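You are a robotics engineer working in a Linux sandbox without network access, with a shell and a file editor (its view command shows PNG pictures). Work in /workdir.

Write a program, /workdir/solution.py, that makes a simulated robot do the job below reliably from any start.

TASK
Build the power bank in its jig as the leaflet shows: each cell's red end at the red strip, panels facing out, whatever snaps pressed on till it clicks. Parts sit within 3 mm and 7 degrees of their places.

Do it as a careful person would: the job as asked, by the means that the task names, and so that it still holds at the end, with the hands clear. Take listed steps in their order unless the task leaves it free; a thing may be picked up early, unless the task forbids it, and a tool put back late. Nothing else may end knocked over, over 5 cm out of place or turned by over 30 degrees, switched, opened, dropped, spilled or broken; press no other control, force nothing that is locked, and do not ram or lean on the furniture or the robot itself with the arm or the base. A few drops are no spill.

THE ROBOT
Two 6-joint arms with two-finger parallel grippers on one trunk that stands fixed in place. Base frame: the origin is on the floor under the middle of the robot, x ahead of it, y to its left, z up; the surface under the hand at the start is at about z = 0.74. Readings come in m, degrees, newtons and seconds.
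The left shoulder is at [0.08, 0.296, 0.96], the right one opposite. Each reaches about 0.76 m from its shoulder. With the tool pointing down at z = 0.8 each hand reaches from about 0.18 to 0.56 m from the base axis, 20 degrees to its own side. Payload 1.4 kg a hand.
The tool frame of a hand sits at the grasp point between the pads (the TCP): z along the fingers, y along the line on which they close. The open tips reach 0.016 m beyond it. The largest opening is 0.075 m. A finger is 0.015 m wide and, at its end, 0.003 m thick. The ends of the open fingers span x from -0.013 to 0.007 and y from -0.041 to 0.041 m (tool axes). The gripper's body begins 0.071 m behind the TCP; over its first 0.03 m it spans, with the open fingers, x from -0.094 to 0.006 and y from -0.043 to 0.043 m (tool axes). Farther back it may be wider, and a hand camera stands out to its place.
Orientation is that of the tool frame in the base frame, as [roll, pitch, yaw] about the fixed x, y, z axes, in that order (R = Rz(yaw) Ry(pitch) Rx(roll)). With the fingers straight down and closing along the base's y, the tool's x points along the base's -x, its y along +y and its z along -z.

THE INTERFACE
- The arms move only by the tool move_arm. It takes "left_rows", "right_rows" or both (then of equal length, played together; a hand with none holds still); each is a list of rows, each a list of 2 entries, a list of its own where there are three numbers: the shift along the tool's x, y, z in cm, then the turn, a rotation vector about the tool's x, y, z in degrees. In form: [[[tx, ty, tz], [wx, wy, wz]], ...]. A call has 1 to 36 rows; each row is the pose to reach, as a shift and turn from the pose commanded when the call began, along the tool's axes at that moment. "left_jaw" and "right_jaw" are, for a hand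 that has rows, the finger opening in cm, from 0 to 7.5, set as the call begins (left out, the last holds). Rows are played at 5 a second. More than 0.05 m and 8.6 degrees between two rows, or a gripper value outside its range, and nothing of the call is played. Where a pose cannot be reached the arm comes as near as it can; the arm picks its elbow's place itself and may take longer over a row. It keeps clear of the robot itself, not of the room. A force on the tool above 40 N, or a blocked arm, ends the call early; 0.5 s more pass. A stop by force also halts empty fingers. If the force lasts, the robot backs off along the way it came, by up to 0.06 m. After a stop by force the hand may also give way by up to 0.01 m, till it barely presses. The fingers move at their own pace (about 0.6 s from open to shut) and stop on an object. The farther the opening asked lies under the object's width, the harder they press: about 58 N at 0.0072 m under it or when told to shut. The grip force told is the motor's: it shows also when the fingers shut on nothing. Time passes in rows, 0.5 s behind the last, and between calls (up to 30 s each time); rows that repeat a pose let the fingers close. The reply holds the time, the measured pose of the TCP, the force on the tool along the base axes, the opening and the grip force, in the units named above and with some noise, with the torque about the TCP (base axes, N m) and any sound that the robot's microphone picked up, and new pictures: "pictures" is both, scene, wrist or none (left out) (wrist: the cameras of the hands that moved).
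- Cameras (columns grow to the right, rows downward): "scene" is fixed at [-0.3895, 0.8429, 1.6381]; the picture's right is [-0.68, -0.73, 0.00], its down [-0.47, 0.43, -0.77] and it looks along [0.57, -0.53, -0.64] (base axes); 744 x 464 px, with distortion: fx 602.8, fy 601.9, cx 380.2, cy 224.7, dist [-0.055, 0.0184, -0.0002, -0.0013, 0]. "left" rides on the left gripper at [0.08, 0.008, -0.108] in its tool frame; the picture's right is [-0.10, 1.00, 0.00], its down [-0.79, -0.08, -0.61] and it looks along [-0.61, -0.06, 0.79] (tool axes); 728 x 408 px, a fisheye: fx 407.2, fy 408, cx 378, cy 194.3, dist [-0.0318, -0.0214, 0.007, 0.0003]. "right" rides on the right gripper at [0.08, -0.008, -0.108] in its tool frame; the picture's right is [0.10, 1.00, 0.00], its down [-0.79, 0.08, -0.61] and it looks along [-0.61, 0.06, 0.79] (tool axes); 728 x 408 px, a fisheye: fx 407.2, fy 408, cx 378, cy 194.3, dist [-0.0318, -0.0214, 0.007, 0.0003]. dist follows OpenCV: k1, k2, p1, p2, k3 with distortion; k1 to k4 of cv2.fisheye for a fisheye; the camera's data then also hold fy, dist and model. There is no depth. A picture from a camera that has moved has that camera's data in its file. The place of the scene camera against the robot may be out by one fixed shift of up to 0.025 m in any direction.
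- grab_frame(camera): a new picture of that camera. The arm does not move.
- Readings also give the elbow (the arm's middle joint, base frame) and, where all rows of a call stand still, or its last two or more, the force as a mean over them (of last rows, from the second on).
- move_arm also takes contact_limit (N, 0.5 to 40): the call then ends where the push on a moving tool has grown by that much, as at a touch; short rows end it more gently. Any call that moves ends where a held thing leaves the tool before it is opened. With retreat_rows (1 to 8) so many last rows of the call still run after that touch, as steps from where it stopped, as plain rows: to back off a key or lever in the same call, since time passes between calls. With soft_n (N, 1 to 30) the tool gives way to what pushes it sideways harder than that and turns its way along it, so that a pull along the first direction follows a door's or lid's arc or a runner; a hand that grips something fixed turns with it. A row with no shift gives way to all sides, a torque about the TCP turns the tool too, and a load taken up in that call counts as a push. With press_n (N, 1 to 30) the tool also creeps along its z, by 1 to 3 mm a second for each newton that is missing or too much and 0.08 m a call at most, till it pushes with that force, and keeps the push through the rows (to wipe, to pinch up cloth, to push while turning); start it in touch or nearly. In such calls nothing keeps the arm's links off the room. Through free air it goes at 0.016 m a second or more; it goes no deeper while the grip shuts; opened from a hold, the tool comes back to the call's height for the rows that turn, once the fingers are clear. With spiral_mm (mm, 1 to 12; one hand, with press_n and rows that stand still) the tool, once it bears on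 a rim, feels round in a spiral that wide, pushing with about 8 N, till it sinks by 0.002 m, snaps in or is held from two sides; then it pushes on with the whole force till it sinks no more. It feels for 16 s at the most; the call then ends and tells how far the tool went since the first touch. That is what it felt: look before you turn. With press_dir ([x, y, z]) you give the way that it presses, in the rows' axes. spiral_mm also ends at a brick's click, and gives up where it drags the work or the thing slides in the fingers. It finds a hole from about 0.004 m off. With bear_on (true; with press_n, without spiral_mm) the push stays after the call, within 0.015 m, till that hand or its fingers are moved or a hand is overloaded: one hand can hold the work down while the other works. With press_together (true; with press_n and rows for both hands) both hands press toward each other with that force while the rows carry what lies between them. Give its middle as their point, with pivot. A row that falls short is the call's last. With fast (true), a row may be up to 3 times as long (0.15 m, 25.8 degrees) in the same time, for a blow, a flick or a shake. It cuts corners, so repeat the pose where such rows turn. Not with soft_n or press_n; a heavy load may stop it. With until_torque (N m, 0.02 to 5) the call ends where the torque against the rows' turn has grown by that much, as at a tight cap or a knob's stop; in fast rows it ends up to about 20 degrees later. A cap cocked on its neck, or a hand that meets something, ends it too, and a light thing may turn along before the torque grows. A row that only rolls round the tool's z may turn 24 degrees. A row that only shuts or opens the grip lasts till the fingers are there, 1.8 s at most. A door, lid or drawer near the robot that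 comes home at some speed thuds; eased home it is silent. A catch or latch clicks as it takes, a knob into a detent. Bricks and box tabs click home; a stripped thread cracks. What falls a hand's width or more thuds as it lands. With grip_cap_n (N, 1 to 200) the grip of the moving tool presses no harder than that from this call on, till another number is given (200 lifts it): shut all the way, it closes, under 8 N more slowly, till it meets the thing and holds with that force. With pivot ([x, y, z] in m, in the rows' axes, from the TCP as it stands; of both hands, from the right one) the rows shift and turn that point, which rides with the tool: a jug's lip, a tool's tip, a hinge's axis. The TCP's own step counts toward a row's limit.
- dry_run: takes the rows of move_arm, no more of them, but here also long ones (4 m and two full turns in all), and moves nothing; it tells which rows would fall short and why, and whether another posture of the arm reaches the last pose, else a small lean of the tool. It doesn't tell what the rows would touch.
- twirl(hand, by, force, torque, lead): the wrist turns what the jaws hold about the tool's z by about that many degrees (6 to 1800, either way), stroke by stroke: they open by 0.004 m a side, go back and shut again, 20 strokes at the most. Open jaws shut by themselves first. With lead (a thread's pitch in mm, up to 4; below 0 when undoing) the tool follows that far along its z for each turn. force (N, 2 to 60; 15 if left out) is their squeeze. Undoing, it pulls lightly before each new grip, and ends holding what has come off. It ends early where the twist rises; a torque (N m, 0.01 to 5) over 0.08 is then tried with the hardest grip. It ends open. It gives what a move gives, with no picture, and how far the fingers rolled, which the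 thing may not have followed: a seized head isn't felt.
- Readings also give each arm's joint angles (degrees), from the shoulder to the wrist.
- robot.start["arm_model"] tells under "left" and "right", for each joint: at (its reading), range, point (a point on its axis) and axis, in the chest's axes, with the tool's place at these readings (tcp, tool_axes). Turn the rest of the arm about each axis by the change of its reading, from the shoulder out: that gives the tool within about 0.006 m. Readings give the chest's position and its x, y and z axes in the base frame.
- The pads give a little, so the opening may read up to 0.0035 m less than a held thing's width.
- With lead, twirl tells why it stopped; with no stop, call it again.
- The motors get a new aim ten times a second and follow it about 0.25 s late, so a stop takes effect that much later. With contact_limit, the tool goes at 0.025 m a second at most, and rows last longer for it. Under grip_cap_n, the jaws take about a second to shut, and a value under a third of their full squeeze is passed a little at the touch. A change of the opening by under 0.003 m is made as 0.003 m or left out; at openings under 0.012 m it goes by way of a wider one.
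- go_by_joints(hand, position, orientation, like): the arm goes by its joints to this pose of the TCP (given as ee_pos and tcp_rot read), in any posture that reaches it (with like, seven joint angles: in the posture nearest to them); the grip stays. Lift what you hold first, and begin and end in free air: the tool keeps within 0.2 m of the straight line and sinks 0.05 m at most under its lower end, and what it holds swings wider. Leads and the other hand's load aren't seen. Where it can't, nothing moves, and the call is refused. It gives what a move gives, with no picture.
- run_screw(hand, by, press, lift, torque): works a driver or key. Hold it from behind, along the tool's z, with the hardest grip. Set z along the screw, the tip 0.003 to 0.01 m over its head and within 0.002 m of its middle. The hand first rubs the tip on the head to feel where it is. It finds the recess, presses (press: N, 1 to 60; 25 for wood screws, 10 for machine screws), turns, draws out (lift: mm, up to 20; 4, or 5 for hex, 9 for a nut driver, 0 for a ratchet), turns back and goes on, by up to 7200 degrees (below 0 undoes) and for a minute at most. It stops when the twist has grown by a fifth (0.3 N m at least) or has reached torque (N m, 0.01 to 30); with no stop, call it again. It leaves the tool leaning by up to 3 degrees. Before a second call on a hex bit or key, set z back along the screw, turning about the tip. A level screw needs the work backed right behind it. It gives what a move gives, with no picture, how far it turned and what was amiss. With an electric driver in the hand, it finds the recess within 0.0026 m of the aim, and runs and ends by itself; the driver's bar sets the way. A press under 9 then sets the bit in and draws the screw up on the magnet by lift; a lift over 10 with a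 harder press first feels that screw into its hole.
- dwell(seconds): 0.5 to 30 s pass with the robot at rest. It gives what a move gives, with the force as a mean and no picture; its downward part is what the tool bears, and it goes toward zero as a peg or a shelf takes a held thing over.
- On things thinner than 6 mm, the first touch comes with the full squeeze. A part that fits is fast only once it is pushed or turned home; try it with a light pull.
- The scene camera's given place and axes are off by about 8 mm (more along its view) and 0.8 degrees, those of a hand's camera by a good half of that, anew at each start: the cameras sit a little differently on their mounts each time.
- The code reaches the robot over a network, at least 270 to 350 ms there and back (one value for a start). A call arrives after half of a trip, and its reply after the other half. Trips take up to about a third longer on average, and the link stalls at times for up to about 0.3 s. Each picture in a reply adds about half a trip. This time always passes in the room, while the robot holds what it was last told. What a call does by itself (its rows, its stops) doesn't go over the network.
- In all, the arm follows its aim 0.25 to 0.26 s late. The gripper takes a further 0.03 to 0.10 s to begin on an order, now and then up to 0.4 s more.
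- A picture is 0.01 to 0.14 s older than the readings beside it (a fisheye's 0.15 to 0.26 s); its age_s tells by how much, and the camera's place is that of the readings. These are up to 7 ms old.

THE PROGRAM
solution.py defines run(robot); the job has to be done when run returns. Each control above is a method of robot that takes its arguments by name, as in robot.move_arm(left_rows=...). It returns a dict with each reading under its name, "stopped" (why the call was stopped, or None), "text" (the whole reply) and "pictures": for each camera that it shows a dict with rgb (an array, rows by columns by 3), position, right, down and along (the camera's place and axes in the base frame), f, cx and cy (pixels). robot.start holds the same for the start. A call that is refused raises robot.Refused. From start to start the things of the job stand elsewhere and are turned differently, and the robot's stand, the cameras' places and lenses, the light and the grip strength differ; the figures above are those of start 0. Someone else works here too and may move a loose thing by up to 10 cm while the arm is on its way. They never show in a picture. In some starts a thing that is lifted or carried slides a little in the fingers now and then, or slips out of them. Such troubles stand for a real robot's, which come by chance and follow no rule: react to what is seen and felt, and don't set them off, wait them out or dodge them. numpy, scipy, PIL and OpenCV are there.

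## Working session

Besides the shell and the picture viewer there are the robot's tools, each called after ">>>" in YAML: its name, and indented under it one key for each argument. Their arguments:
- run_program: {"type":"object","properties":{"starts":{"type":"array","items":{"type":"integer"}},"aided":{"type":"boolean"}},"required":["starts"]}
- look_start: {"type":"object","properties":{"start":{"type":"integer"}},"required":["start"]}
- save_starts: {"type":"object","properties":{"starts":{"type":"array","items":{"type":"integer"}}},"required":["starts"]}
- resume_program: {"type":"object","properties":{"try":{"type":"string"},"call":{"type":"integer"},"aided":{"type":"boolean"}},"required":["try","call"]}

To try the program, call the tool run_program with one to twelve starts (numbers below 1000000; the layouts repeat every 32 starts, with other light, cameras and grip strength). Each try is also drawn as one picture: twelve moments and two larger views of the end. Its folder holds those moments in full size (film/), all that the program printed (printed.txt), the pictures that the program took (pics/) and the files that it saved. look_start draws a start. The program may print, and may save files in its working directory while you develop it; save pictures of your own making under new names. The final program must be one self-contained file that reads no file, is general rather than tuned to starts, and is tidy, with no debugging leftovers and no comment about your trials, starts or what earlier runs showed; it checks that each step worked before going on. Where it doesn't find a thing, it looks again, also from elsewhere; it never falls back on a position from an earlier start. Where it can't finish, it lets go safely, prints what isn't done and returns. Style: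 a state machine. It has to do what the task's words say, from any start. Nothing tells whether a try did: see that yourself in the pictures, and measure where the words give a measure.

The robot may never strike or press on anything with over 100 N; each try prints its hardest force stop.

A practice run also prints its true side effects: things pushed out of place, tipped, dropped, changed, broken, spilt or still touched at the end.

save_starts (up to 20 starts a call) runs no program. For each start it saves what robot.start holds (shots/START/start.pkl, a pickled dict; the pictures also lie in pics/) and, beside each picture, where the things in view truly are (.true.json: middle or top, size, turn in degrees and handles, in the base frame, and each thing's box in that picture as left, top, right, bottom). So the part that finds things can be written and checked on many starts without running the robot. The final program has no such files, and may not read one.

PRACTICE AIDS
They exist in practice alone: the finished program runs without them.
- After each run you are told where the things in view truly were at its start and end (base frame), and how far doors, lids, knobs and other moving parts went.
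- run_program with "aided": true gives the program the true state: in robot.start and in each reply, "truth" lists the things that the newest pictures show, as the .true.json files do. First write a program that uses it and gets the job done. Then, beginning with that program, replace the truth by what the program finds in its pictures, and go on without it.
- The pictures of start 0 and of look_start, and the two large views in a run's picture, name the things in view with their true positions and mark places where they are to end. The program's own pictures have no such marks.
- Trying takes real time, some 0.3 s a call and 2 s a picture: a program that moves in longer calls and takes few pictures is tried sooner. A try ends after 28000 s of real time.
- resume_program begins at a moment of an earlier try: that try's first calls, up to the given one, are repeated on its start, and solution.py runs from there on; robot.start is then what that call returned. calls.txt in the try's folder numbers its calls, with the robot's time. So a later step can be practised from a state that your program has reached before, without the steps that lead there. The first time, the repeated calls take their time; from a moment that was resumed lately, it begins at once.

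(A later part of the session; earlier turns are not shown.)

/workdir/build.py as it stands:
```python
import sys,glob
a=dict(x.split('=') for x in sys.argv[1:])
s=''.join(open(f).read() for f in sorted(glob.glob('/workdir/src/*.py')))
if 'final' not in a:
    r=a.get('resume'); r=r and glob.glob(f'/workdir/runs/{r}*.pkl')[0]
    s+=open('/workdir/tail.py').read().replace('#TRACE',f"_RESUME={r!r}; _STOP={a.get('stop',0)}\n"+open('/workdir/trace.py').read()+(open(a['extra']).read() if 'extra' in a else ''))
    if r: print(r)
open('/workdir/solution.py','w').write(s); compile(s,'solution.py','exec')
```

```bash
cd /workdir && python3 build.py && wc -l src/*.py solution.py && cat src/a_geom.py src/b_vision.py
```

```text
    97 src/a_geom.py
   312 src/b_vision.py
    71 src/c_hand.py
   124 src/d_models.py
    59 src/e_kinematics.py
   179 src/f_arm.py
   179 src/g_parts.py
   149 src/h_find.py
   284 src/i_scene.py
   240 src/j_plan.py
   169 src/k_rig.py
   424 src/m_job.py
  2397 solution.py
  4684 total
from dataclasses import dataclass
from itertools import product

import cv2
import numpy as np
from scipy.linalg import block_diag
from scipy.spatial import ConvexHull
from scipy.spatial.transform import Rotation

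MM = 0.001
DEG = np.pi / 180
TABLE_Z = 0.74
X, Y, Z = np.eye(3)


# ---------------------------------------------------------------- rigid motions

def rot(vector):
    return cv2.Rodrigues(np.asarray(vector, float))[0]


def rotvec(R):
    return Rotation.from_matrix(R).as_rotvec()


def pose(R=None, p=(0, 0, 0)):
    T = np.eye(4)
    if R is not None:
        T[:3, :3] = R
    T[:3, 3] = p
    return T


def shift(x=0.0, y=0.0, z=0.0):
    return pose(None, (x, y, z))


def turn(axis, angle):
    return pose(rot(np.asarray(axis) * angle))


def inv(T):
    return pose(T[:3, :3].T, -T[:3, :3].T @ T[:3, 3])


def apply(T, points):
    return np.asarray(points) @ T[:3, :3].T + T[:3, 3]


def to_twist(T):
    return np.r_[T[:3, 3], rotvec(T[:3, :3])]


def from_twist(v):
    return pose(rot(v[3:]), v[:3])


def skew(v):
    return np.array([[0, -v[2], v[1]], [v[2], 0, -v[0]], [-v[1], v[0], 0.0]])


def adjoint(T):
    """Carries a small motion given in the frame T over into the frame that T is given in."""
    A = np.zeros((6, 6))
    A[:3, :3] = A[3:, 3:] = T[:3, :3]
    A[:3, 3:] = skew(T[:3, 3]) @ T[:3, :3]
    return A


def spread(mm, degrees):
    """Covariance of a pose from the deviations of its shifts and of its turns."""
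    return np.diag(np.r_[np.ones(3) * mm * MM, np.ones(3) * degrees * DEG] ** 2)


def carried(cov, T):
    A = adjoint(T)
    return A @ cov @ A.T


def unit(v):
    return v / np.maximum(np.linalg.norm(v, axis=-1, keepdims=True), 1e-12)


def norm(v):
    return float(np.linalg.norm(v))


def angle_between(a, b):
    return float(np.arccos(np.clip(unit(a) @ unit(b), -1, 1)))


def heading(T):
    return float(np.arctan2(T[1, 0], T[0, 0]))


def wrap(angle):
    return (angle + np.pi) % (2 * np.pi) - np.pi


# ---------------------------------------------------------------- pictures and model fitting

OPPONENT = np.array([[0.33, 0.45, 0.22], [0.9, -0.9, 0.0], [0.35, 0.35, -0.7]], np.float32)
BACKDROP = np.array([175, 115, 70.0])


class Picture:
    """One fisheye picture of a hand's camera."""

    def __init__(self, data):
        self.rgb = np.ascontiguousarray(data["rgb"])
        self.focal = np.array([data["f"], data["fy"]])
        self.centre = np.array([data["cx"], data["cy"]])
        self.dist = data["dist"]
        self.height, self.width = self.rgb.shape[:2]
        self.tones = self.rgb.astype(np.float32) @ OPPONENT.T
        self.hidden = np.zeros((self.height, self.width), np.uint8)

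    def bend(self, angle):
        a2, k = angle * angle, self.dist
        return 1 + a2 * (k[0] + a2 * (k[1] + a2 * (k[2] + a2 * k[3])))

    def project(self, points):
        side = np.maximum(np.hypot(points[..., 0], points[..., 1]), 1e-12)
        angle = np.arctan2(side, points[..., 2])
        scale = angle * self.bend(np.minimum(angle, 1.3)) / side
        return points[..., :2] * scale[..., None] * self.focal + self.centre

    def rays(self, pixels):
        xy = (pixels - self.centre) / self.focal
        radius = np.maximum(np.hypot(xy[..., 0], xy[..., 1]), 1e-12)
        angle = radius
        for _ in range(6):
            angle = radius / self.bend(np.minimum(angle, 1.3))
        return np.concatenate([xy * (np.sin(angle) / radius)[..., None], np.cos(angle)[..., None]], -1)

    def shows(self, pixels, border=4):
        u, v = np.round(pixels[..., 0]).astype(int), np.round(pixels[..., 1]).astype(int)
        inside = (u >= border) & (u < self.width - border) & (v >= border) & (v < self.height - border)
        return inside & (self.hidden[v.clip(0, self.height - 1), u.clip(0, self.width - 1)] == 0)

    def sample(self, image, pixels):
        pixels = pixels.astype(np.float32)
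        return cv2.remap(image, pixels[..., 0], pixels[..., 1], cv2.INTER_LINEAR, borderMode=cv2.BORDER_REPLICATE)


class Shape:
    """A rigid thing made of coloured boxes (x0, x1, y0, y1, z0, z1, colour) and
    cylinders (axis, centre, radius, half length, colour), in millimetres."""

    def __init__(self, boxes=(), cylinders=(), step=2.0):
        limits = np.array([b[:6] for b in boxes], float).reshape(-1, 3, 2) * MM
        self.low, self.high = limits.min(2), limits.max(2)
        self.colours = np.array([b[6] for b in boxes], float).reshape(-1, 3)
        self.cylinders = [(a, np.array(c) * MM, r * MM, h * MM, np.array(col, float)) for a, c, r, h, col in cylinders]
        self.step = step * MM
        points, tangents = [], []
        for low, high in zip(self.low, self.high):
            for a in range(3):
                along = self.stations(low[a], high[a])
                b, c = (a + 1) % 3, (a + 2) % 3
                for vb in {low[b], high[b]} if high[b] - low[b] > 0.1 * MM else {high[b]}:
                    for vc in {low[c], high[c]} if high[c] - low[c] > 0.1 * MM else {high[c]}:
                        p = np.zeros((len(along), 3))
                        p[:, a], p[:, b], p[:, c] = along, vb, vc
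                        points.append(p)
                        tangents.append(np.tile(np.eye(3)[a], (len(along), 1)))
        for a, centre, radius, half, _ in self.cylinders:
            u, v, w = np.roll(np.eye(3), -a - 1, 0)
            phi = np.linspace(0, 2 * np.pi, max(12, int(2 * np.pi * radius / self.step)), endpoint=False)[:, None]
            for end in (-half, half) if half > 0.1 * MM else (half,):
                points.append(centre + end * w + radius * (np.cos(phi) * u + np.sin(phi) * v))
                tangents.append(np.cos(phi) * v - np.sin(phi) * u)
        self.points, self.tangents = np.vstack(points), np.vstack(tangents)
        self.bounds = np.array([self.points.min(0), self.points.max(0)])
        self.corners = np.array(np.meshgrid(*self.bounds.T)).reshape(3, -1).T

    def stations(self, start, end):
        if end - start < 1.8 * MM:
            return np.zeros(0)
        count = max(1, int(round((end - start) / self.step)))
        return start + (np.arange(count) + 0.5) * (end - start) / count

    def edges(self, eye):
        """Points and tangents of all edges, with the outlines of the cylinders as seen from the eye."""
        points, tangents = [self.points], [self.tangents]
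        for a, centre, radius, half, _ in self.cylinders:
            w = np.eye(3)[a]
            out = (eye - centre) * (1 - w)
            along = self.stations(-half, half)[:, None]
            if norm(out) > radius:
                c = radius / norm(out)
                for side in (-1, 1):
                    rim = c * unit(out) + side * np.sqrt(1 - c * c) * np.cross(w, unit(out))
                    points.append(centre + radius * rim + along * w)
                    tangents.append(np.tile(w, (len(along), 1)))
        return np.vstack(points), np.vstack(tangents)

    def distance(self, points):
        """A lower bound on each point's distance from the shape; negative inside it."""
        gap = np.full(points.shape[:-1], np.inf)
        for low, high in zip(self.low, self.high):
            gap = np.minimum(gap, np.maximum(low - points, points - high).max(-1))
        for a, centre, radius, half, _ in self.cylinders:
            offset = points - centre
            gap = np.minimum(gap, np.maximum(np.linalg.norm(np.delete(offset, a, -1), axis=-1) - radius,
                                             np.abs(offset[..., a]) - half))
        return gap

    def cast(self, eye, rays):
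        """Distance, colour and surface normal where each ray first meets the shape."""
        count = len(rays)
        depth, colour, normal = np.full(count, np.inf), np.zeros((count, 3)), np.zeros((count, 3))
        slope = 1 / np.where(np.abs(rays) < 1e-9, 1e-9, rays)
        t0, t1 = (self.bounds[0] - MM - eye) * slope, (self.bounds[1] + MM - eye) * slope
        near = np.flatnonzero(np.minimum(t0, t1).max(1) <= np.maximum(t0, t1).min(1))
        if len(self.low) and len(near):
            s = slope[near].astype(np.float32)
            lo, hi = (self.low - eye).astype(np.float32), (self.high - eye).astype(np.float32)
            enter, leave = np.float32(0), np.float32(np.inf)
            for a in range(3):
                t0, t1 = s[:, a, None] * lo[:, a], s[:, a, None] * hi[:, a]
                enter, leave = np.maximum(enter, np.minimum(t0, t1)), np.minimum(leave, np.maximum(t0, t1))
            enter[(enter > leave) | (enter <= 0)] = np.inf
            box = enter.argmin(1)
            depth[near], colour[near] = enter[np.arange(len(near)), box], self.colours[box]
            face = np.minimum(s * lo[box], s * hi[box]).argmax(1)
            normal[near, face] = -np.sign(rays[near, face])
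        for a, centre, radius, half, paint in self.cylinders if len(near) else ():
            w = np.eye(3)[a]
            o, d = (eye - centre) * (1 - w), rays[near] * (1 - w)
            qa, qb = np.maximum((d * d).sum(1), 1e-12), d @ o
            disc = qb * qb - qa * (o @ o - radius * radius)
            root = np.sqrt(np.maximum(disc, 0))
            side_in, side_out = (-qb - root) / qa, (-qb + root) / qa
            t0, t1 = (centre[a] - half - eye[a]) * slope[near, a], (centre[a] + half - eye[a]) * slope[near, a]
            t = np.maximum(side_in, np.minimum(t0, t1))
            hit = (disc > 0) & (t <= np.minimum(side_out, np.maximum(t0, t1))) & (t > 0) & (t < depth[near])
            facing = np.where((t > side_in)[:, None], -np.sign(slope[near, a, None]) * w, (o + t[:, None] * d) / radius)
            depth[near[hit]], colour[near[hit]], normal[near[hit]] = t[hit], paint, facing[hit]
        return depth, colour, normal


def render(bodies, rays, up):
    """Distance, expected colour and body number along rays; bodies are (shape, pose in the camera)."""
    depth, colour, owner = np.full(len(rays), np.inf), np.tile(BACKDROP, (len(rays), 1)), np.full(len(rays), -1)
    for number, (shape, T) in enumerate(bodies):
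        t, paint, normal = shape.cast(inv(T)[:3, 3], rays @ T[:3, :3])
        hit = t < depth
        light = 0.6 + 0.4 * np.maximum(normal[hit] @ (up @ T[:3, :3]), -0.3)
        depth[hit], colour[hit], owner[hit] = t[hit], paint[hit] * light[:, None], number
    return depth, colour, owner


class Edges:
    """Model edges in a picture: where they should be, and how they move with the model's pose."""

    def __init__(self, picture, T, points, tangents):
        seen = apply(T, points)
        self.points, self.seen, self.pixels = points, seen, picture.project(seen)
        step = 1e-5
        grad = np.stack([picture.project(seen + step * T[:3, a]) - self.pixels for a in range(3)], -1) / step
        self.along = unit(np.einsum("nij,nj->ni", grad, tangents))
        self.across = self.along[:, ::-1] * [-1, 1]
        gain = np.einsum("ni,nij->nj", self.across, grad)
        self.jacobian = np.hstack([gain, np.cross(points, gain)])
        self.contrast = np.zeros((len(points), 3))

    def keep(self, chosen):
        for name, value in vars(self).items():
            setattr(self, name, value[chosen])
        return self

    def search(self, picture, reach):
        """Offsets (pixels) and merits of the three best colour steps across each edge."""
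        offsets = np.arange(-reach - 2, reach + 2.1, 0.5)
        line = self.pixels[:, None] + offsets[:, None] * self.across[:, None]
        profile = sum(picture.sample(picture.tones, line + s * self.along[:, None]) for s in (-1.4, 0, 1.4)) / 3
        slope = (profile[:, 3:-1] - profile[:, 1:-3]) / 2 + (profile[:, 4:] - profile[:, :-4]) / 4
        response = np.einsum("nkc,nc->nk", slope, unit(self.contrast))
        before, here, after = response[:, :-2], response[:, 1:-1], response[:, 2:]
        agreement = here / np.maximum(np.linalg.norm(slope[:, 1:-1], axis=2), 1e-6)
        faint = 2.0 + 0.07 * np.linalg.norm(self.contrast, axis=1)[:, None]
        merit = here * here / (here * here + faint * faint) * agreement * agreement
        merit *= (here > before) & (here >= after) & (here > 1.5) & picture.shows(line[:, 3:-3], 2)
        best = np.argsort(-merit, 1)[:, :3]
        fine = 0.25 * (after - before) / np.maximum(2 * here - before - after, 1e-6)
        return np.take_along_axis(offsets[3:-3] + fine.clip(-0.5, 0.5), best, 1), np.take_along_axis(merit, best, 1)


def visible_edges(picture, shape, T, up, others=(), limit=900):
    """The edges of a shape at the pose T (in the camera) that the picture should show."""
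    points, tangents = shape.edges(inv(T)[:3, 3])
    seen = apply(T, points)
    chosen = picture.shows(picture.project(seen)) & (np.abs((unit(seen) * (tangents @ T[:3, :3].T)).sum(1)) < 0.95)
    points, tangents, seen = points[chosen], tangents[chosen], seen[chosen]
    bodies = [(shape, T)] + list(others)
    clear = render(bodies, unit(seen), up)[0] > np.linalg.norm(seen, axis=1) - 0.4 * MM
    edges = Edges(picture, T, points[clear], tangents[clear])
    sides = [render(bodies, picture.rays(edges.pixels + s * edges.across), up) for s in (-1.6, -0.3, 0.3, 1.6)]
    edges.contrast = (sides[2][1] - sides[1][1]) @ OPPONENT.T
    wide = (sides[3][1] - sides[0][1]) @ OPPONENT.T
    strength = np.linalg.norm(edges.contrast, axis=1)
    lone = np.linalg.norm(wide - edges.contrast, axis=1) < 0.6 * strength
    own = (sides[1][2] == 0) | (sides[2][2] == 0)
    good = np.flatnonzero((strength > 14) & lone & own)
    return edges.keep(good[np.linspace(0, len(good) - 1, min(limit, len(good))).astype(int)])


def align(jacobian, offsets, merits, information, pull, start, widths):
    """The small motion that best lays the edges on the steps found, held by a Gaussian prior."""
    motion = start
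    for width in widths:
        miss = offsets - (jacobian @ motion)[:, None]
        likeness = merits * np.exp(-0.5 * (miss / width) ** 2)
        share = likeness / (likeness.sum(1, keepdims=True) + 0.08)
        noise = max(1.0, 1.5 * width) ** 2
        hessian = information + (jacobian.T * (share.sum(1) / noise)) @ jacobian
        motion = np.linalg.solve(hessian, information @ pull + jacobian.T @ (share * offsets).sum(1) / noise)
    miss = offsets - (jacobian @ motion)[:, None]
    match = (merits * np.exp(-0.5 * (miss / 0.9) ** 2)).max(1)
    return motion, hessian, match


class Fit:
    """A fitted pose in the camera, its covariance in its own frame, and how well the picture bears it out."""

    def __init__(self, T, cov, score=0.0, count=0, cost=0.0):
        self.T, self.cov, self.score, self.count, self.cost = T, cov, score, count, cost

    @property
    def merit(self):
        return self.score * self.count / (self.count + 12) - 0.004 * self.cost


def fit_edges(picture, edges_at, prior, cov, rivals=3):
    """Finds the pose near the prior at which the edges given by edges_at(pose) match the picture."""
    information = np.linalg.inv(cov)
    edges = edges_at(prior)
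    if len(edges.points) < 8:
        return Fit(prior, cov)
    blur = np.sqrt(np.einsum("ni,ij,nj->n", edges.jacobian, cov, edges.jacobian))
    reach = int(np.clip(3 * np.percentile(blur, 80) + 3, 5, 45))
    offsets, merits = edges.search(picture, reach)
    few = np.linspace(0, len(offsets) - 1, min(len(offsets), 200)).astype(int)
    width = max(1.5, reach / 10)
    grid = np.arange(-reach - 1, reach + 2)
    table = (merits[few, :, None] * np.exp(-0.5 * ((offsets[few, :, None] - grid) / width) ** 2)).max(1)
    draws = np.random.default_rng(0).normal(size=(3000, 6)) * np.linspace(0, 1.5, 3000)[:, None] ** 0.3
    motions = draws @ np.linalg.cholesky(cov).T
    moved = motions @ edges.jacobian[few].T
    votes = table[np.arange(len(few)), np.round(moved + reach + 1).astype(int).clip(0, len(grid) - 1)].mean(1)
    votes -= 0.002 * (draws * draws).sum(1)
    trials = []
    for _ in range(8):
        top = votes.argmax()
        motion, _, match = align(edges.jacobian[few], offsets[few], merits[few], information, np.zeros(6),
                                 motions[top], (1.5 * width, width, width, 1.3, 1.0))
        trials.append((match.mean() - 0.002 * motion @ information @ motion, motion))
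        votes[np.abs(moved - moved[top]).mean(1) < 1.2 * width] = -np.inf
    fits, tried = [], []
    trials.sort(key=lambda trial: -trial[0])
    for vote, motion in trials:
        fresh = all(np.abs(edges.jacobian @ (motion - other)).mean() > 1.2 for other in tried)
        if fresh and len(tried) < rivals and vote > trials[0][0] - 0.12:
            tried.append(motion)
            fits.append(refine_edges(picture, edges_at, prior, cov, prior @ from_twist(motion)))
    return max(fits, key=lambda f: f.merit)


def refine_edges(picture, edges_at, prior, cov, T):
    information = np.linalg.inv(cov)
    fit = Fit(prior, cov)
    for reach, widths in ((6, (2.5, 1.8, 1.3, 1.0)), (4, (1.3, 1.0, 0.8, 0.8)), (4, (1.0, 0.8, 0.8))):
        edges = edges_at(T)
        if len(edges.points) < 8:
            return Fit(prior, cov)
        offsets, merits = edges.search(picture, reach)
        motion, hessian, match = align(edges.jacobian, offsets, merits, information, to_twist(inv(T) @ prior),
                                       np.zeros(6), widths)
        T = T @ from_twist(motion)
        away = to_twist(inv(prior) @ T)
        weight = np.minimum(np.linalg.norm(edges.contrast, axis=1), 70)
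        fit = Fit(T, np.linalg.inv(hessian), match @ weight / weight.sum(), len(match), away @ information @ away)
        if reach == 4 and np.abs(edges.jacobian @ motion).mean() < 0.25:
            break
    return fit


def fit_shape(picture, shape, prior, cov, up, others=(), rivals=3):
    """Fits a shape to a picture; the other bodies, given as they lie about the prior, move along with it."""
    def edges_at(T):
        return visible_edges(picture, shape, T, up, [(other, T @ inv(prior) @ at) for other, at in others])

    return fit_edges(picture, edges_at, prior, cov, rivals)


def support(picture, shape, T, up, others):
    """How well a picture bears out a shape at just that pose."""
    edges = visible_edges(picture, shape, T, up, others)
    if not len(edges.points):
        return 0.0
    offsets, merits = edges.search(picture, 4)
    return (merits * np.exp(-0.5 * (offsets / 1.2) ** 2)).max(1).sum() / (len(offsets) + 20)


def along_ray(T, mm):
    """Covariance of a pose T in the camera that is in doubt only in its distance."""
    ray = np.r_[unit(T[:3, 3]) @ T[:3, :3], np.zeros(3)]
    return np.outer(ray, ray) * (mm * MM) ** 2
```

```bash
cd /workdir && cat src/c_hand.py src/d_models.py src/e_kinematics.py src/f_arm.py
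```

```text
# ---------------------------------------------------------------- the hand as its camera sees it

SIDE = {"left": 1, "right": -1}
TIP, WIDE = 16 * MM, 75 * MM
# Outlines of a finger in the tool's axes (mm); y counts outward from the pad.
FINGER_OUTER = np.array([(6.6, 3.1, 13.8), (6.6, 4.45, 5.8), (6.4, 6.45, -4.4), (7.0, 7.6, -13.3), (6.6, 12.85, -24.2),
                         (6.7, 16.8, -34.2), (6.6, 21.0, -43.8), (6.3, 24.3, -51.5)]) * MM
FINGER_BACK = np.array([(-5.2, 0, 15.0), (-16.9, 0, 2.0), (-26.0, 0.1, -11.3), (-38.8, 0.1, -32.0)]) * MM
FINGER_SOLE = np.array([(4.0, 0, 15.7), (-3.0, 0, 15.7)]) * MM
FINGER_END = np.array([(6.1, 0.6, 15.7), (6.1, 1.8, 15.9)]) * MM
FINGER_SLIDE = np.array([(7.3, -32, -63.7), (7.3, -12, -63.7)]) * MM


def nominal_mount(hand):
    s = SIDE[hand]
    u, _, v = np.linalg.svd([[-0.0975 * s, -0.787, -0.609], [0.9952, -0.0772 * s, -0.0596 * s], [0, -0.612, 0.791]])
    return pose(u @ v, (0.08, 0.008 * s, -0.108))


def on_finger(points, side, opening):
    return (np.asarray(points) + [0, opening / 2, 0]) * [1, side, 1]


def finger_edges(picture, T, hand, opening):
    lines = [(FINGER_SLIDE, SIDE[hand], -1)]
    for side in (-1, 1):
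        lines += [(FINGER_OUTER, side, -1), (FINGER_END, side, -1)]
        if opening > 0.04:
            lines += [(FINGER_BACK, side, 1), (FINGER_SOLE, side, 1)]
    points, tangents, signs = [], [], []
    for line, side, sign in lines[opening < 0.04:]:
        corners = on_finger(line, side, opening)
        for a, b in zip(corners, corners[1:]):
            count = max(3, int(norm(b - a) / (1.5 * MM)))
            points += [a + (b - a) * (i + 0.5) / count for i in range(count)]
            tangents += [unit(b - a)] * count
            signs += [sign * side] * count
    edges = Edges(picture, T, np.array(points), np.array(tangents))
    edges.contrast = np.outer(signs, OPPONENT @ [110.0, 60.0, 25.0])
    return edges.keep(picture.shows(edges.pixels))


def hide_fingers(picture, T, hand, opening):
    """Marks the pixels that the fingers and their slides cover; T is the tool's pose in the camera."""
    mask = np.zeros_like(picture.hidden)
    base = np.array([(7, 26.5, -54), (7, 26.5, -72), (-30, 26.5, -75), (-60, 0, -72), (7, 0, -72)]) * MM
    sole = np.array([(6.8, 0, 16), (6.8, 2.6, 16), (-5, 2.6, 16)]) * MM
    blocks = []
    for side in (-1, 1):
        rings = np.vstack([sole, FINGER_BACK[:2], FINGER_OUTER[:4], [(0.0066, 0, -0.0133)], FINGER_BACK[2:3]])
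        shank = np.vstack([FINGER_OUTER[3:], [(0.0066, 0, -0.0133)], FINGER_BACK[2:], base])
        blocks += [on_finger(rings[:7], side, opening), on_finger(rings[4:], side, opening), on_finger(shank, side, opening)]
    slide = np.array([(7.5, y, z) for y in (-36, 26) for z in (-63, -90)]) * MM
    rail = np.array([(x, y, z) for x, z in ((-1, -71), (7, -100)) for y in (-45, 45)]) * MM
    for block in blocks + [on_finger(slide, SIDE[hand], opening), rail]:
        lines = block[:, None, None] + np.linspace(0, 1, 5)[:, None] * (block[None, :, None] - block[:, None, None])
        pixels = picture.project(apply(T, lines.reshape(-1, 3)))
        cv2.fillConvexPoly(mask, cv2.convexHull(np.round(pixels).astype(np.int32)), 1)
    picture.hidden = cv2.dilate(mask, cv2.getStructuringElement(cv2.MORPH_ELLIPSE, (5, 5)))


def find_mount(hand, pictures):
    """The camera's true pose on the tool, from pictures of the fingers at given openings."""
    nominal = nominal_mount(hand)
    T, cov = inv(nominal), carried(spread([3.5, 3.5, 6], 0.35), nominal)
    for picture, opening in pictures:
        fit = fit_edges(picture, lambda at: finger_edges(picture, at, hand, opening), T, cov)
        T, cov = fit.T, fit.cov
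    return inv(T), fit.score


# ---------------------------------------------------------------- what the things look like (mm)
# All frames are turned like the housing's: x toward its port end, y toward its red side, z up.

GREY, FLOOR, METAL = (150, 152, 152), (122, 124, 124), (135, 126, 120)
WOOD, DARK_WOOD, PEG = (190, 140, 80), (125, 85, 48), (100, 65, 35)
RED, BLACK, WHITE, ORANGE = (185, 32, 26), (46, 44, 42), (208, 198, 185), (220, 100, 15)
GREEN, DARK_GREEN, YELLOW, BLUE, BRASS = (55, 160, 85), (25, 115, 55), (205, 175, 20), (40, 80, 140), (205, 160, 95)
SCREEN, GLOW, DIGIT, LAMP_RIM = (35, 35, 42), (35, 37, 48), (70, 110, 180), (140, 135, 130)
MIRRORED, MIRRORED_WOOD, HOLE = (25, 80, 40), (130, 105, 85), (35, 25, 20)
BOTH = (-1, 1)
BAY, PITCH, LID_SEAT = -18.0, 22.17, 41.4
BAYS = [BAY + (i - 2.5) * PITCH for i in range(6)]


def jig_shape():
    boxes = [(-119, 119, -53.9, 53.9, 0, 6, DARK_WOOD)]
    for s in BOTH:
        for e in BOTH:
            boxes += [(109.7 * e, 119.8 * e, 22.1 * s, 52.1 * s, 6, 13.2, DARK_WOOD),
                      (75.2 * e, 109.7 * e, 41.7 * s, 52.1 * s, 6, 13.2, DARK_WOOD)]
    tabs = [(119 * e, 145 * e, -11, 11, 0, 2, METAL) for e in BOTH]
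    return Shape(boxes + tabs, [(2, (134 * e, 0, 4), 4.5, 2, METAL) for e in BOTH])


def housing_shape():
    """Its origin lies on the table under its middle."""
    boxes, pins = [(-108, 108, -40, 40, 6, 9, FLOOR)], []
    boxes += [(BAY + i * PITCH - 1.3, BAY + i * PITCH + 1.3, -32.5, 32.5, 9, 17.6, GREY) for i in range(-3, 4)]
    for s in BOTH:
        boxes += [(BAY - 3 * PITCH, BAY + 3 * PITCH, 22 * s, 31 * s, 9, 9.05, RED if s > 0 else BLACK),
                  (-108, 108, 37.05 * s, 40.05 * s, 6, 19.9, GREY), (63.5, 95.5, 15 * s, 24 * s, 9, 12.95, GREY)]
        pins.append((2, (71, 19.3 * s, 15.1), 1.6, 2.15, GREY))
        for e in BOTH:
            post, stop = BAY + 74 * e, BAY + 72 * e
            pins.append((2, (post, 16 * s, 29.6), 1.8, 1.9, GREY))
            boxes += [(post - 4, post + 4, 10 * s, 22 * s, 9, 27.7, GREY),
                      (stop - 1.35, stop + 1.35, 30.2 * s, 37.05 * s, 9, 17.5, GREY),
                      (106 * e, 108 * e, 26 * s, 37.05 * s, 9, 19.7, GREY),
                      (98.1 * e, 100.8 * e, 26 * s, 37.05 * s, 9, 19.7, GREY),
                      (100.8 * e, 106 * e, 30.6 * s, 37.05 * s, 9, 19.7, GREY)]
    return Shape(boxes, pins)


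def cell_tray_shape():
    """Its origin lies on the table under the red strip's holder."""
    boxes = [(-139.3, 139.3, -161, 28.1, 0, 8, WOOD)]
    for s in BOTH:
        for e in BOTH:
            boxes += [(48.2 * e, 62 * e, y + 2.4 * s, y + 10.3 * s, 8, 14.1, DARK_WOOD) for y in (0, -46)]
            for x in np.arange(-120, 121, 48) + 8.2 * s:
                boxes.append((x - 1.8, x + 1.8, 16.3 * e - 120, 27.7 * e - 120, 8, 11.2, PEG))
    return Shape(boxes)


def part_tray_shape():
    """Its origin lies on the table under the circuit board's holder."""
    boxes = [(-134.6, 144.4, -41, 148.3, 0, 8, WOOD)]
    for s in BOTH:
        boxes += [(5 + 45.2 * s, 5 + 54.9 * s, 61.7, 136.4, 8, 15.7, DARK_WOOD), (-10, 10, 7 * s, 15 * s, 8, 15.7, DARK_WOOD)]
        boxes += [(x + 2.7 * s, x + 10.5 * s, 16.1 * e, 27.9 * e, 8, 14.1, DARK_WOOD) for x in (-115, -65) for e in BOTH]
    return Shape(boxes)


def strip_shape(colour):
    pads = [(x - BAY - 4.5, x - BAY + 4.5, -1.85, 1.85, -5.2, 6.4, BRASS) for x in BAYS]
    return Shape([(-70, 70, -1.62, 1.62, -8.6, 8.6, colour)] + pads)


def cell_shape():
    return Shape(cylinders=[(1, (0, -4.95, 0), 8.9, 27.55, GREEN), (1, (0, 27.55, 0), 8.9, 4.95, RED),
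                            (1, (0, -32.5, 0), 7, 0.05, (170, 130, 90)), (1, (0, 32.5, 0), 4.2, 0.05, (150, 110, 75))])


def board_shape():
    """The sides of the ports mirror the board."""
    boxes = [(-17, 17, -24, 24, -5, -3.6, DARK_GREEN), (-14.85, -3.2, -13, 13, -3.6, -0.9, BLACK)]
    for s in BOTH:
        boxes += [(2.8, 16.95, 2.25 * s, 16.7 * s, -3.6, 4.65, MIRRORED), (2.8, 17, 2.25 * s, 16.7 * s, 4.65, 4.7, METAL),
                  (16.95, 17, 2.25 * s, 16.7 * s, -3.6, 4.65, MIRRORED_WOOD), (17, 17.05, 3.4 * s, 15.6 * s, -2, 3.2, HOLE)]
    return Shape(boxes, [(2, (-8.85, 19.5 * s, -3.6), 2.46, 0.05, (150, 110, 75)) for s in BOTH], step=1.5)


def display_shape():
    eights = [(2, (1.95 * e, 3.67 * s, z), radius, 0.02, colour) for s in BOTH for e in BOTH
              for z, radius, colour in ((7.0, 2.88, DIGIT), (7.04, 1.08, GLOW))]
    return Shape([(-7, 7, -13.5, 13.5, -6.9, 6.9, WHITE), (-5.67, 5.67, -12.14, 12.14, 6.9, 6.93, SCREEN),
                  (-5, 5, -7, 7, 6.93, 6.96, GLOW)], eights, step=1)


def lamp_panel_shape():
    lamps = [(0, (-out, y, 0), radius, 0.05, colour) for y in (-15.2, 0, 15.2)
             for out, radius, colour in ((1.8, 6.4, LAMP_RIM), (1.85, 3.1, YELLOW))]
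    return Shape([(-1.8, 1.8, -30, 30, -12.1, 12.1, WHITE)], lamps, step=1.5)


def port_panel_shape():
    ports = [(1.8, 1.85, 3.4 * s, 15.6 * s, -6.3, -0.5, BLACK) for s in BOTH]
    return Shape([(-1.8, 1.8, -30, 30, -12.1, 12.1, ORANGE)] + ports, step=1.5)


def bar_shape():
    return Shape([(-80, 80, -6, 6, -2.5, 2.5, YELLOW)], [(2, (74.1 * s, 0, 2.5), 2.47, 0.05, (85, 70, 25)) for s in BOTH])


def lid_shape(z=0.0, beneath=()):
    boxes = [(-108, 108, -39.8, 39.8, -6.5, -3.5, BLUE), (-47.5, 47.5, -6.6, 6.6, 12.7, 21.4, BLACK),
             (62, 80, -16, 16, -3.5, -3.45, BLACK)]
    for s in BOTH:
        boxes += [(37.3 * s, 47.7 * s, -5.5, 5.5, -3.5, 12.7, BLUE), (-108, 108, 26 * s, 39.8 * s, -21.5, -6.5, BLUE)]
    return Shape([(*box[:4], box[4] + z, box[5] + z, box[6]) for box in boxes] + list(beneath),
                 [(2, (-78.2, 0, z - 0.8), 2.45, 2.7, WHITE)])


def closed_shape():
    """The housing with its panels and its lid on."""
    return lid_shape(LID_SEAT, [(-108, 108, -40, 40, 6, 9, GREY), (-108, 108, 26, 40, 9, 19.9, GREY),
                                (-108, 108, -40, -26, 9, 19.9, GREY), (-105.2, 0, -30, 30, 9, 33.2, WHITE),
                                (0, 105.2, -30, 30, 9, 33.2, ORANGE)])


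def button_shape():
    return Shape(cylinders=[(2, (0, 0, 0), 7.35, 5.25, RED)], step=1)


# ---------------------------------------------------------------- the arms' geometry

SHOULDER, UPPER_ARM, FOREARM, ELBOW_OFFSET, WRIST, HAND, TCP_OFFSET = 0.02, 0.264, 0.245, 0.06, 0.074, 0.1663, 0.0443
JOINT_LOW = np.array([-140, -88, 24, -88, -88, -118]) * DEG
JOINT_HIGH = np.array([140, 118, 175, 88, 88, 118]) * DEG
STIFFNESS = np.array([80, 78, 78, 11, 10, 10.0])
LINKS = [(Z, SHOULDER * X), (Y, UPPER_ARM * Z), (Y, FOREARM * Z - ELBOW_OFFSET * X), (Y, WRIST * Z), (X, 0 * Z),
         (Z, TCP_OFFSET * X + HAND * Z)]
LINK_WEIGHTS = np.array([0, 14.7, 9.8, 4.4, 3.9, 6.9])
DOWN = np.diag([-1.0, 1, -1])


def pointing(yaw, pitch=0.0, roll=0.0):
    """A tool's orientation (degrees): fingers down and camera toward the robot, then leant outward and turned."""
    return rot(Z * yaw * DEG) @ rot(-Y * pitch * DEG) @ rot(X * roll * DEG) @ DOWN


def chain(q):
    """The tool's pose, and each joint's place and axis, as seen from the arm's base."""
    R, p, places, axes = np.eye(3), np.zeros(3), [], []
    for (axis, link), angle in zip(LINKS, q):
        places.append(p)
        axes.append(R @ axis)
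        R = R @ rot(axis * angle)
        p = p + R @ link
    return pose(R, p), np.array(places), np.array(axes)


def gravity_torques(q):
    T, places, axes = chain(q)
    centres = np.vstack([(places[:4] + places[1:5]) / 2, places[5] + 0.02 * T[:3, 2], places[5] + T[:3, :3] @ [0.02, 0, 0.06]])
    moments = np.cumsum((centres * LINK_WEIGHTS[:, None])[::-1], 0)[::-1] - places * np.cumsum(LINK_WEIGHTS[::-1])[::-1, None]
    return axes[:, 1] * moments[:, 0] - axes[:, 0] * moments[:, 1]


def solve_joints(T):
    """Joint angles for one pose or an array of them; beyond reach the elbow's angle falls below its range."""
    R = T[..., :3, :3]
    wrist = T[..., :3, 3] - R @ LINKS[5][1]
    swing = np.arctan2(wrist[..., 1], wrist[..., 0])
    c, s = np.cos(swing)[..., None], np.sin(swing)[..., None]
    outward, sideways, upward = c * R[..., 0, :] + s * R[..., 1, :], c * R[..., 1, :] - s * R[..., 0, :], R[..., 2, :]
    lean = -np.arcsin(sideways[..., 2].clip(-1, 1))
    slope = np.arctan2(outward[..., 2], upward[..., 2]) % (2 * np.pi)
    spin = np.arctan2(sideways[..., 0], sideways[..., 1])
    out = np.hypot(wrist[..., 0], wrist[..., 1]) - SHOULDER - WRIST * np.sin(slope)
    rise = wrist[..., 2] - WRIST * np.cos(slope)
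    forearm = np.hypot(FOREARM, ELBOW_OFFSET)
    bend = np.arccos(((out ** 2 + rise ** 2 - UPPER_ARM ** 2 - forearm ** 2) / (2 * UPPER_ARM * forearm)).clip(-1, 1))
    shoulder = np.arctan2(out, rise) - np.arctan2(forearm * np.sin(bend), UPPER_ARM + forearm * np.cos(bend))
    elbow = bend + np.arctan2(ELBOW_OFFSET, FOREARM)
    return np.stack([swing, shoulder, elbow, slope - shoulder - elbow, lean, spin], -1)


def leeway(q):
    """How far the joints are from their limits."""
    return np.minimum(q - JOINT_LOW, JOINT_HIGH - q).min(-1)


# An arm's errors: six joint offsets, three links' sag per newton metre, and its base's tilt and shift.
USUAL_ERRORS = np.r_[np.array([0, 0, -1.1, -0.2, 0, 0, 0.06, 0.3, 0.5, 0, -1]) * DEG, np.zeros(3)]
ERROR_SPREAD = np.r_[np.array([0.6, 0.6, 1, 1.8, 1.8, 2.5, 0.03, 0.08, 0.15, 0.3, 0.5]) * DEG, np.full(3, 3 * MM)]
ERRORS = len(USUAL_ERRORS)


def flex(q, errors):
    """By how much the links truly lie off the motors' angles."""
    return errors[:6] + np.r_[0, errors[6:9], 0, 0] * gravity_torques(q)


def stand(errors):
    return pose(rot(np.r_[errors[9:11], 0]), errors[11:])


def error_prior():
    """Mean and covariance of an arm's errors: they turn the hand by degrees, but largely cancel at the fingertips."""
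    q = solve_joints(pose(DOWN, (0.36, 0, -0.16)))

    def tip(errors):
        return (stand(errors) @ chain(q + flex(q, errors))[0])[:3, 3]

    mixing = np.eye(ERRORS)
    mixing[11:, :11] = np.transpose([tip(USUAL_ERRORS) - tip(USUAL_ERRORS + 1e-5 * step) for step in mixing[:11]]) / 1e-5
    return USUAL_ERRORS + np.r_[np.zeros(11), chain(q)[0][:3, 3] - tip(USUAL_ERRORS)], (mixing * ERROR_SPREAD ** 2) @ mixing.T


class Arm:
    """One arm: its readings, the joint angles last commanded, and what has been learnt of its errors."""

    def __init__(self, hand, start):
        self.hand, self.side = hand, SIDE[hand]
        self.base = shift(*np.array(start["chest position"]).round(3) + [0.06, 0.3 * self.side, 0])
        self.errors = error_prior()[0]
        self.mount, self.wood = nominal_mount(hand), None
        self.holding, self.grasp, self.adrift = None, None, False
        self.read(start)
        self.aim, self.bias, self.jaw = self.q, np.zeros(3), self.opening

    def read(self, reply):
        R = Rotation.from_euler("xyz", reply[self.hand + "_tcp_rot"], degrees=True).as_matrix()
        self.q = solve_joints(inv(self.base) @ pose(R, reply[self.hand + "_ee_pos"]))
        self.opening = reply[self.hand + "_width"]

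    def pose_at(self, q, errors=None):
        errors = self.errors if errors is None else errors
        return self.base @ stand(errors) @ chain(q + flex(q, errors))[0]

    def joints_for(self, T):
        q = solve_joints(inv(self.base @ stand(self.errors)) @ T)
        return q - flex(q - flex(q, self.errors), self.errors)

    def leeway(self, T):
        """The joints' leeway at one pose or an array of them."""
        sag = np.r_[0, self.errors[6:9] * [11, 4.6, 0], 0, 0]
        return leeway(solve_joints(inv(self.base @ stand(self.errors)) @ T) - self.errors[:6] - sag)

    @property
    def pose(self):
        return self.pose_at(self.q)

    @property
    def held(self):
        """The pose of the part in the hand."""
        return self.pose @ inv(self.grasp)

    @property
    def empty(self):
        """Whether the fingers have shut on nothing."""
        return self.opening < 1.2 * MM

    def torques(self, q, force, point):
        """The joints' torques with which a point of the hand pushes with that force."""
        _, places, axes = chain(q)
        return np.cross(axes, point - self.base[:3, 3] - places) @ force


class View(Picture):
    """A picture with the arm's state at the time."""

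    def __init__(self, arm, data):
        super().__init__(data)
        self.arm, self.q, self.opening, self.hues = arm, arm.q, arm.opening, None

    def mask_fingers(self):
        hide_fingers(self, inv(self.arm.mount), self.arm.hand, self.opening)
        return self

    @property
    def camera(self):
        return self.arm.pose_at(self.q) @ self.arm.mount

    @property
    def up(self):
        return self.camera[2, :3]

    def arm_doubt(self, T, mm=1.0, degrees=0.25):
        """What the arm's unknown errors add to the covariance of a pose T in the camera."""
        return carried(spread(mm, degrees), inv(self.arm.mount @ T))


class Sighting:
    """A fixed thing's pose in one picture."""

    def __init__(self, view, fixture, fit):
        self.arm, self.q, self.fixture, self.T = view.arm, view.q, fixture, fit.T
        self.weight = np.linalg.inv(8 * fit.cov + view.arm_doubt(fit.T, 0.7, 0.2) + along_ray(fit.T, 12 * norm(fit.T[:3, 3]) ** 2))
        self.state = self.miss = self.jacobian = None


class Survey:
    """Both arms' errors and the places of the fixed things, adjusted to all sightings so far."""

    def __init__(self, arms):
        self.arms, self.fixtures, self.sightings = list(arms), [], []
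        errors, cov = error_prior()
        self.state = self.guess = np.r_[errors, errors]
        self.cov = block_diag(cov, cov)
        self.belief = np.linalg.inv(self.cov)

    def add(self, fixture):
        self.fixtures.append(fixture)
        place = np.r_[fixture.pose[:2, 3], heading(fixture.pose)]
        self.state, self.guess = np.r_[self.state, place], np.r_[self.guess, place]
        self.belief = block_diag(self.belief, np.diag(np.array([0.1, 0.1, 20 * DEG]) ** -2))
        self.adjust()

    def entries(self, thing):
        if thing in self.arms:
            return ERRORS * self.arms.index(thing) + np.arange(ERRORS)
        return 2 * ERRORS + 3 * self.fixtures.index(thing) + np.arange(3)

    def place(self, fixture, state):
        x, y, yaw = state[self.entries(fixture)]
        return pose(rot(Z * yaw), (x, y, TABLE_Z))

    def expect(self, arm, q, fixture):
        """The fixture's pose in the camera, and how that changes with the state."""
        def seen(state):
            return inv(arm.pose_at(q, state[self.entries(arm)]) @ arm.mount) @ self.place(fixture, state)

        T, jacobian = seen(self.state), np.zeros((6, len(self.state)))
        for i in np.r_[self.entries(arm), self.entries(fixture)]:
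            jacobian[:, i] = to_twist(inv(T) @ seen(self.state + 1e-5 * np.eye(len(self.state))[i])) / 1e-5
        return T, jacobian

    def prior(self, view, fixture):
        T, jacobian = self.expect(view.arm, view.q, fixture)
        return T, 2 * jacobian @ self.cov @ jacobian.T + view.arm_doubt(T, 1.5, 0.4)

    def surprise(self, view, fixture, fit):
        T, cov = self.prior(view, fixture)
        miss = to_twist(inv(T) @ fit.T)
        return miss @ np.linalg.solve(cov + 6 * fit.cov, miss)

    def learn(self, view, fixture, fit):
        self.sightings = [s for s in self.sightings if s.q is not view.q or s.fixture is not fixture]
        self.sightings.append(Sighting(view, fixture, fit))
        self.adjust()

    def adjust(self):
        for round_ in range(6):
            hessian, pull = self.belief, self.belief @ (self.guess - self.state)
            for s in self.sightings:
                if s.state is None or len(s.state) < len(self.state) or np.abs(s.state - self.state).max() > 0.01:
                    T, s.jacobian = self.expect(s.arm, s.q, s.fixture)
                    s.state, s.miss = self.state, to_twist(inv(T) @ s.T)
                miss = s.miss - s.jacobian @ (self.state - s.state)
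                trust = 1 / (1 + miss @ s.weight @ miss / 15) if round_ else 1
                hessian = hessian + trust * s.jacobian.T @ s.weight @ s.jacobian
                pull = pull + trust * s.jacobian.T @ s.weight @ miss
            self.cov = np.linalg.inv(hessian)
            self.state = self.state + self.cov @ pull
        for arm in self.arms:
            arm.errors = self.state[self.entries(arm)]
        for fixture in self.fixtures:
            fixture.pose = self.place(fixture, self.state)
```

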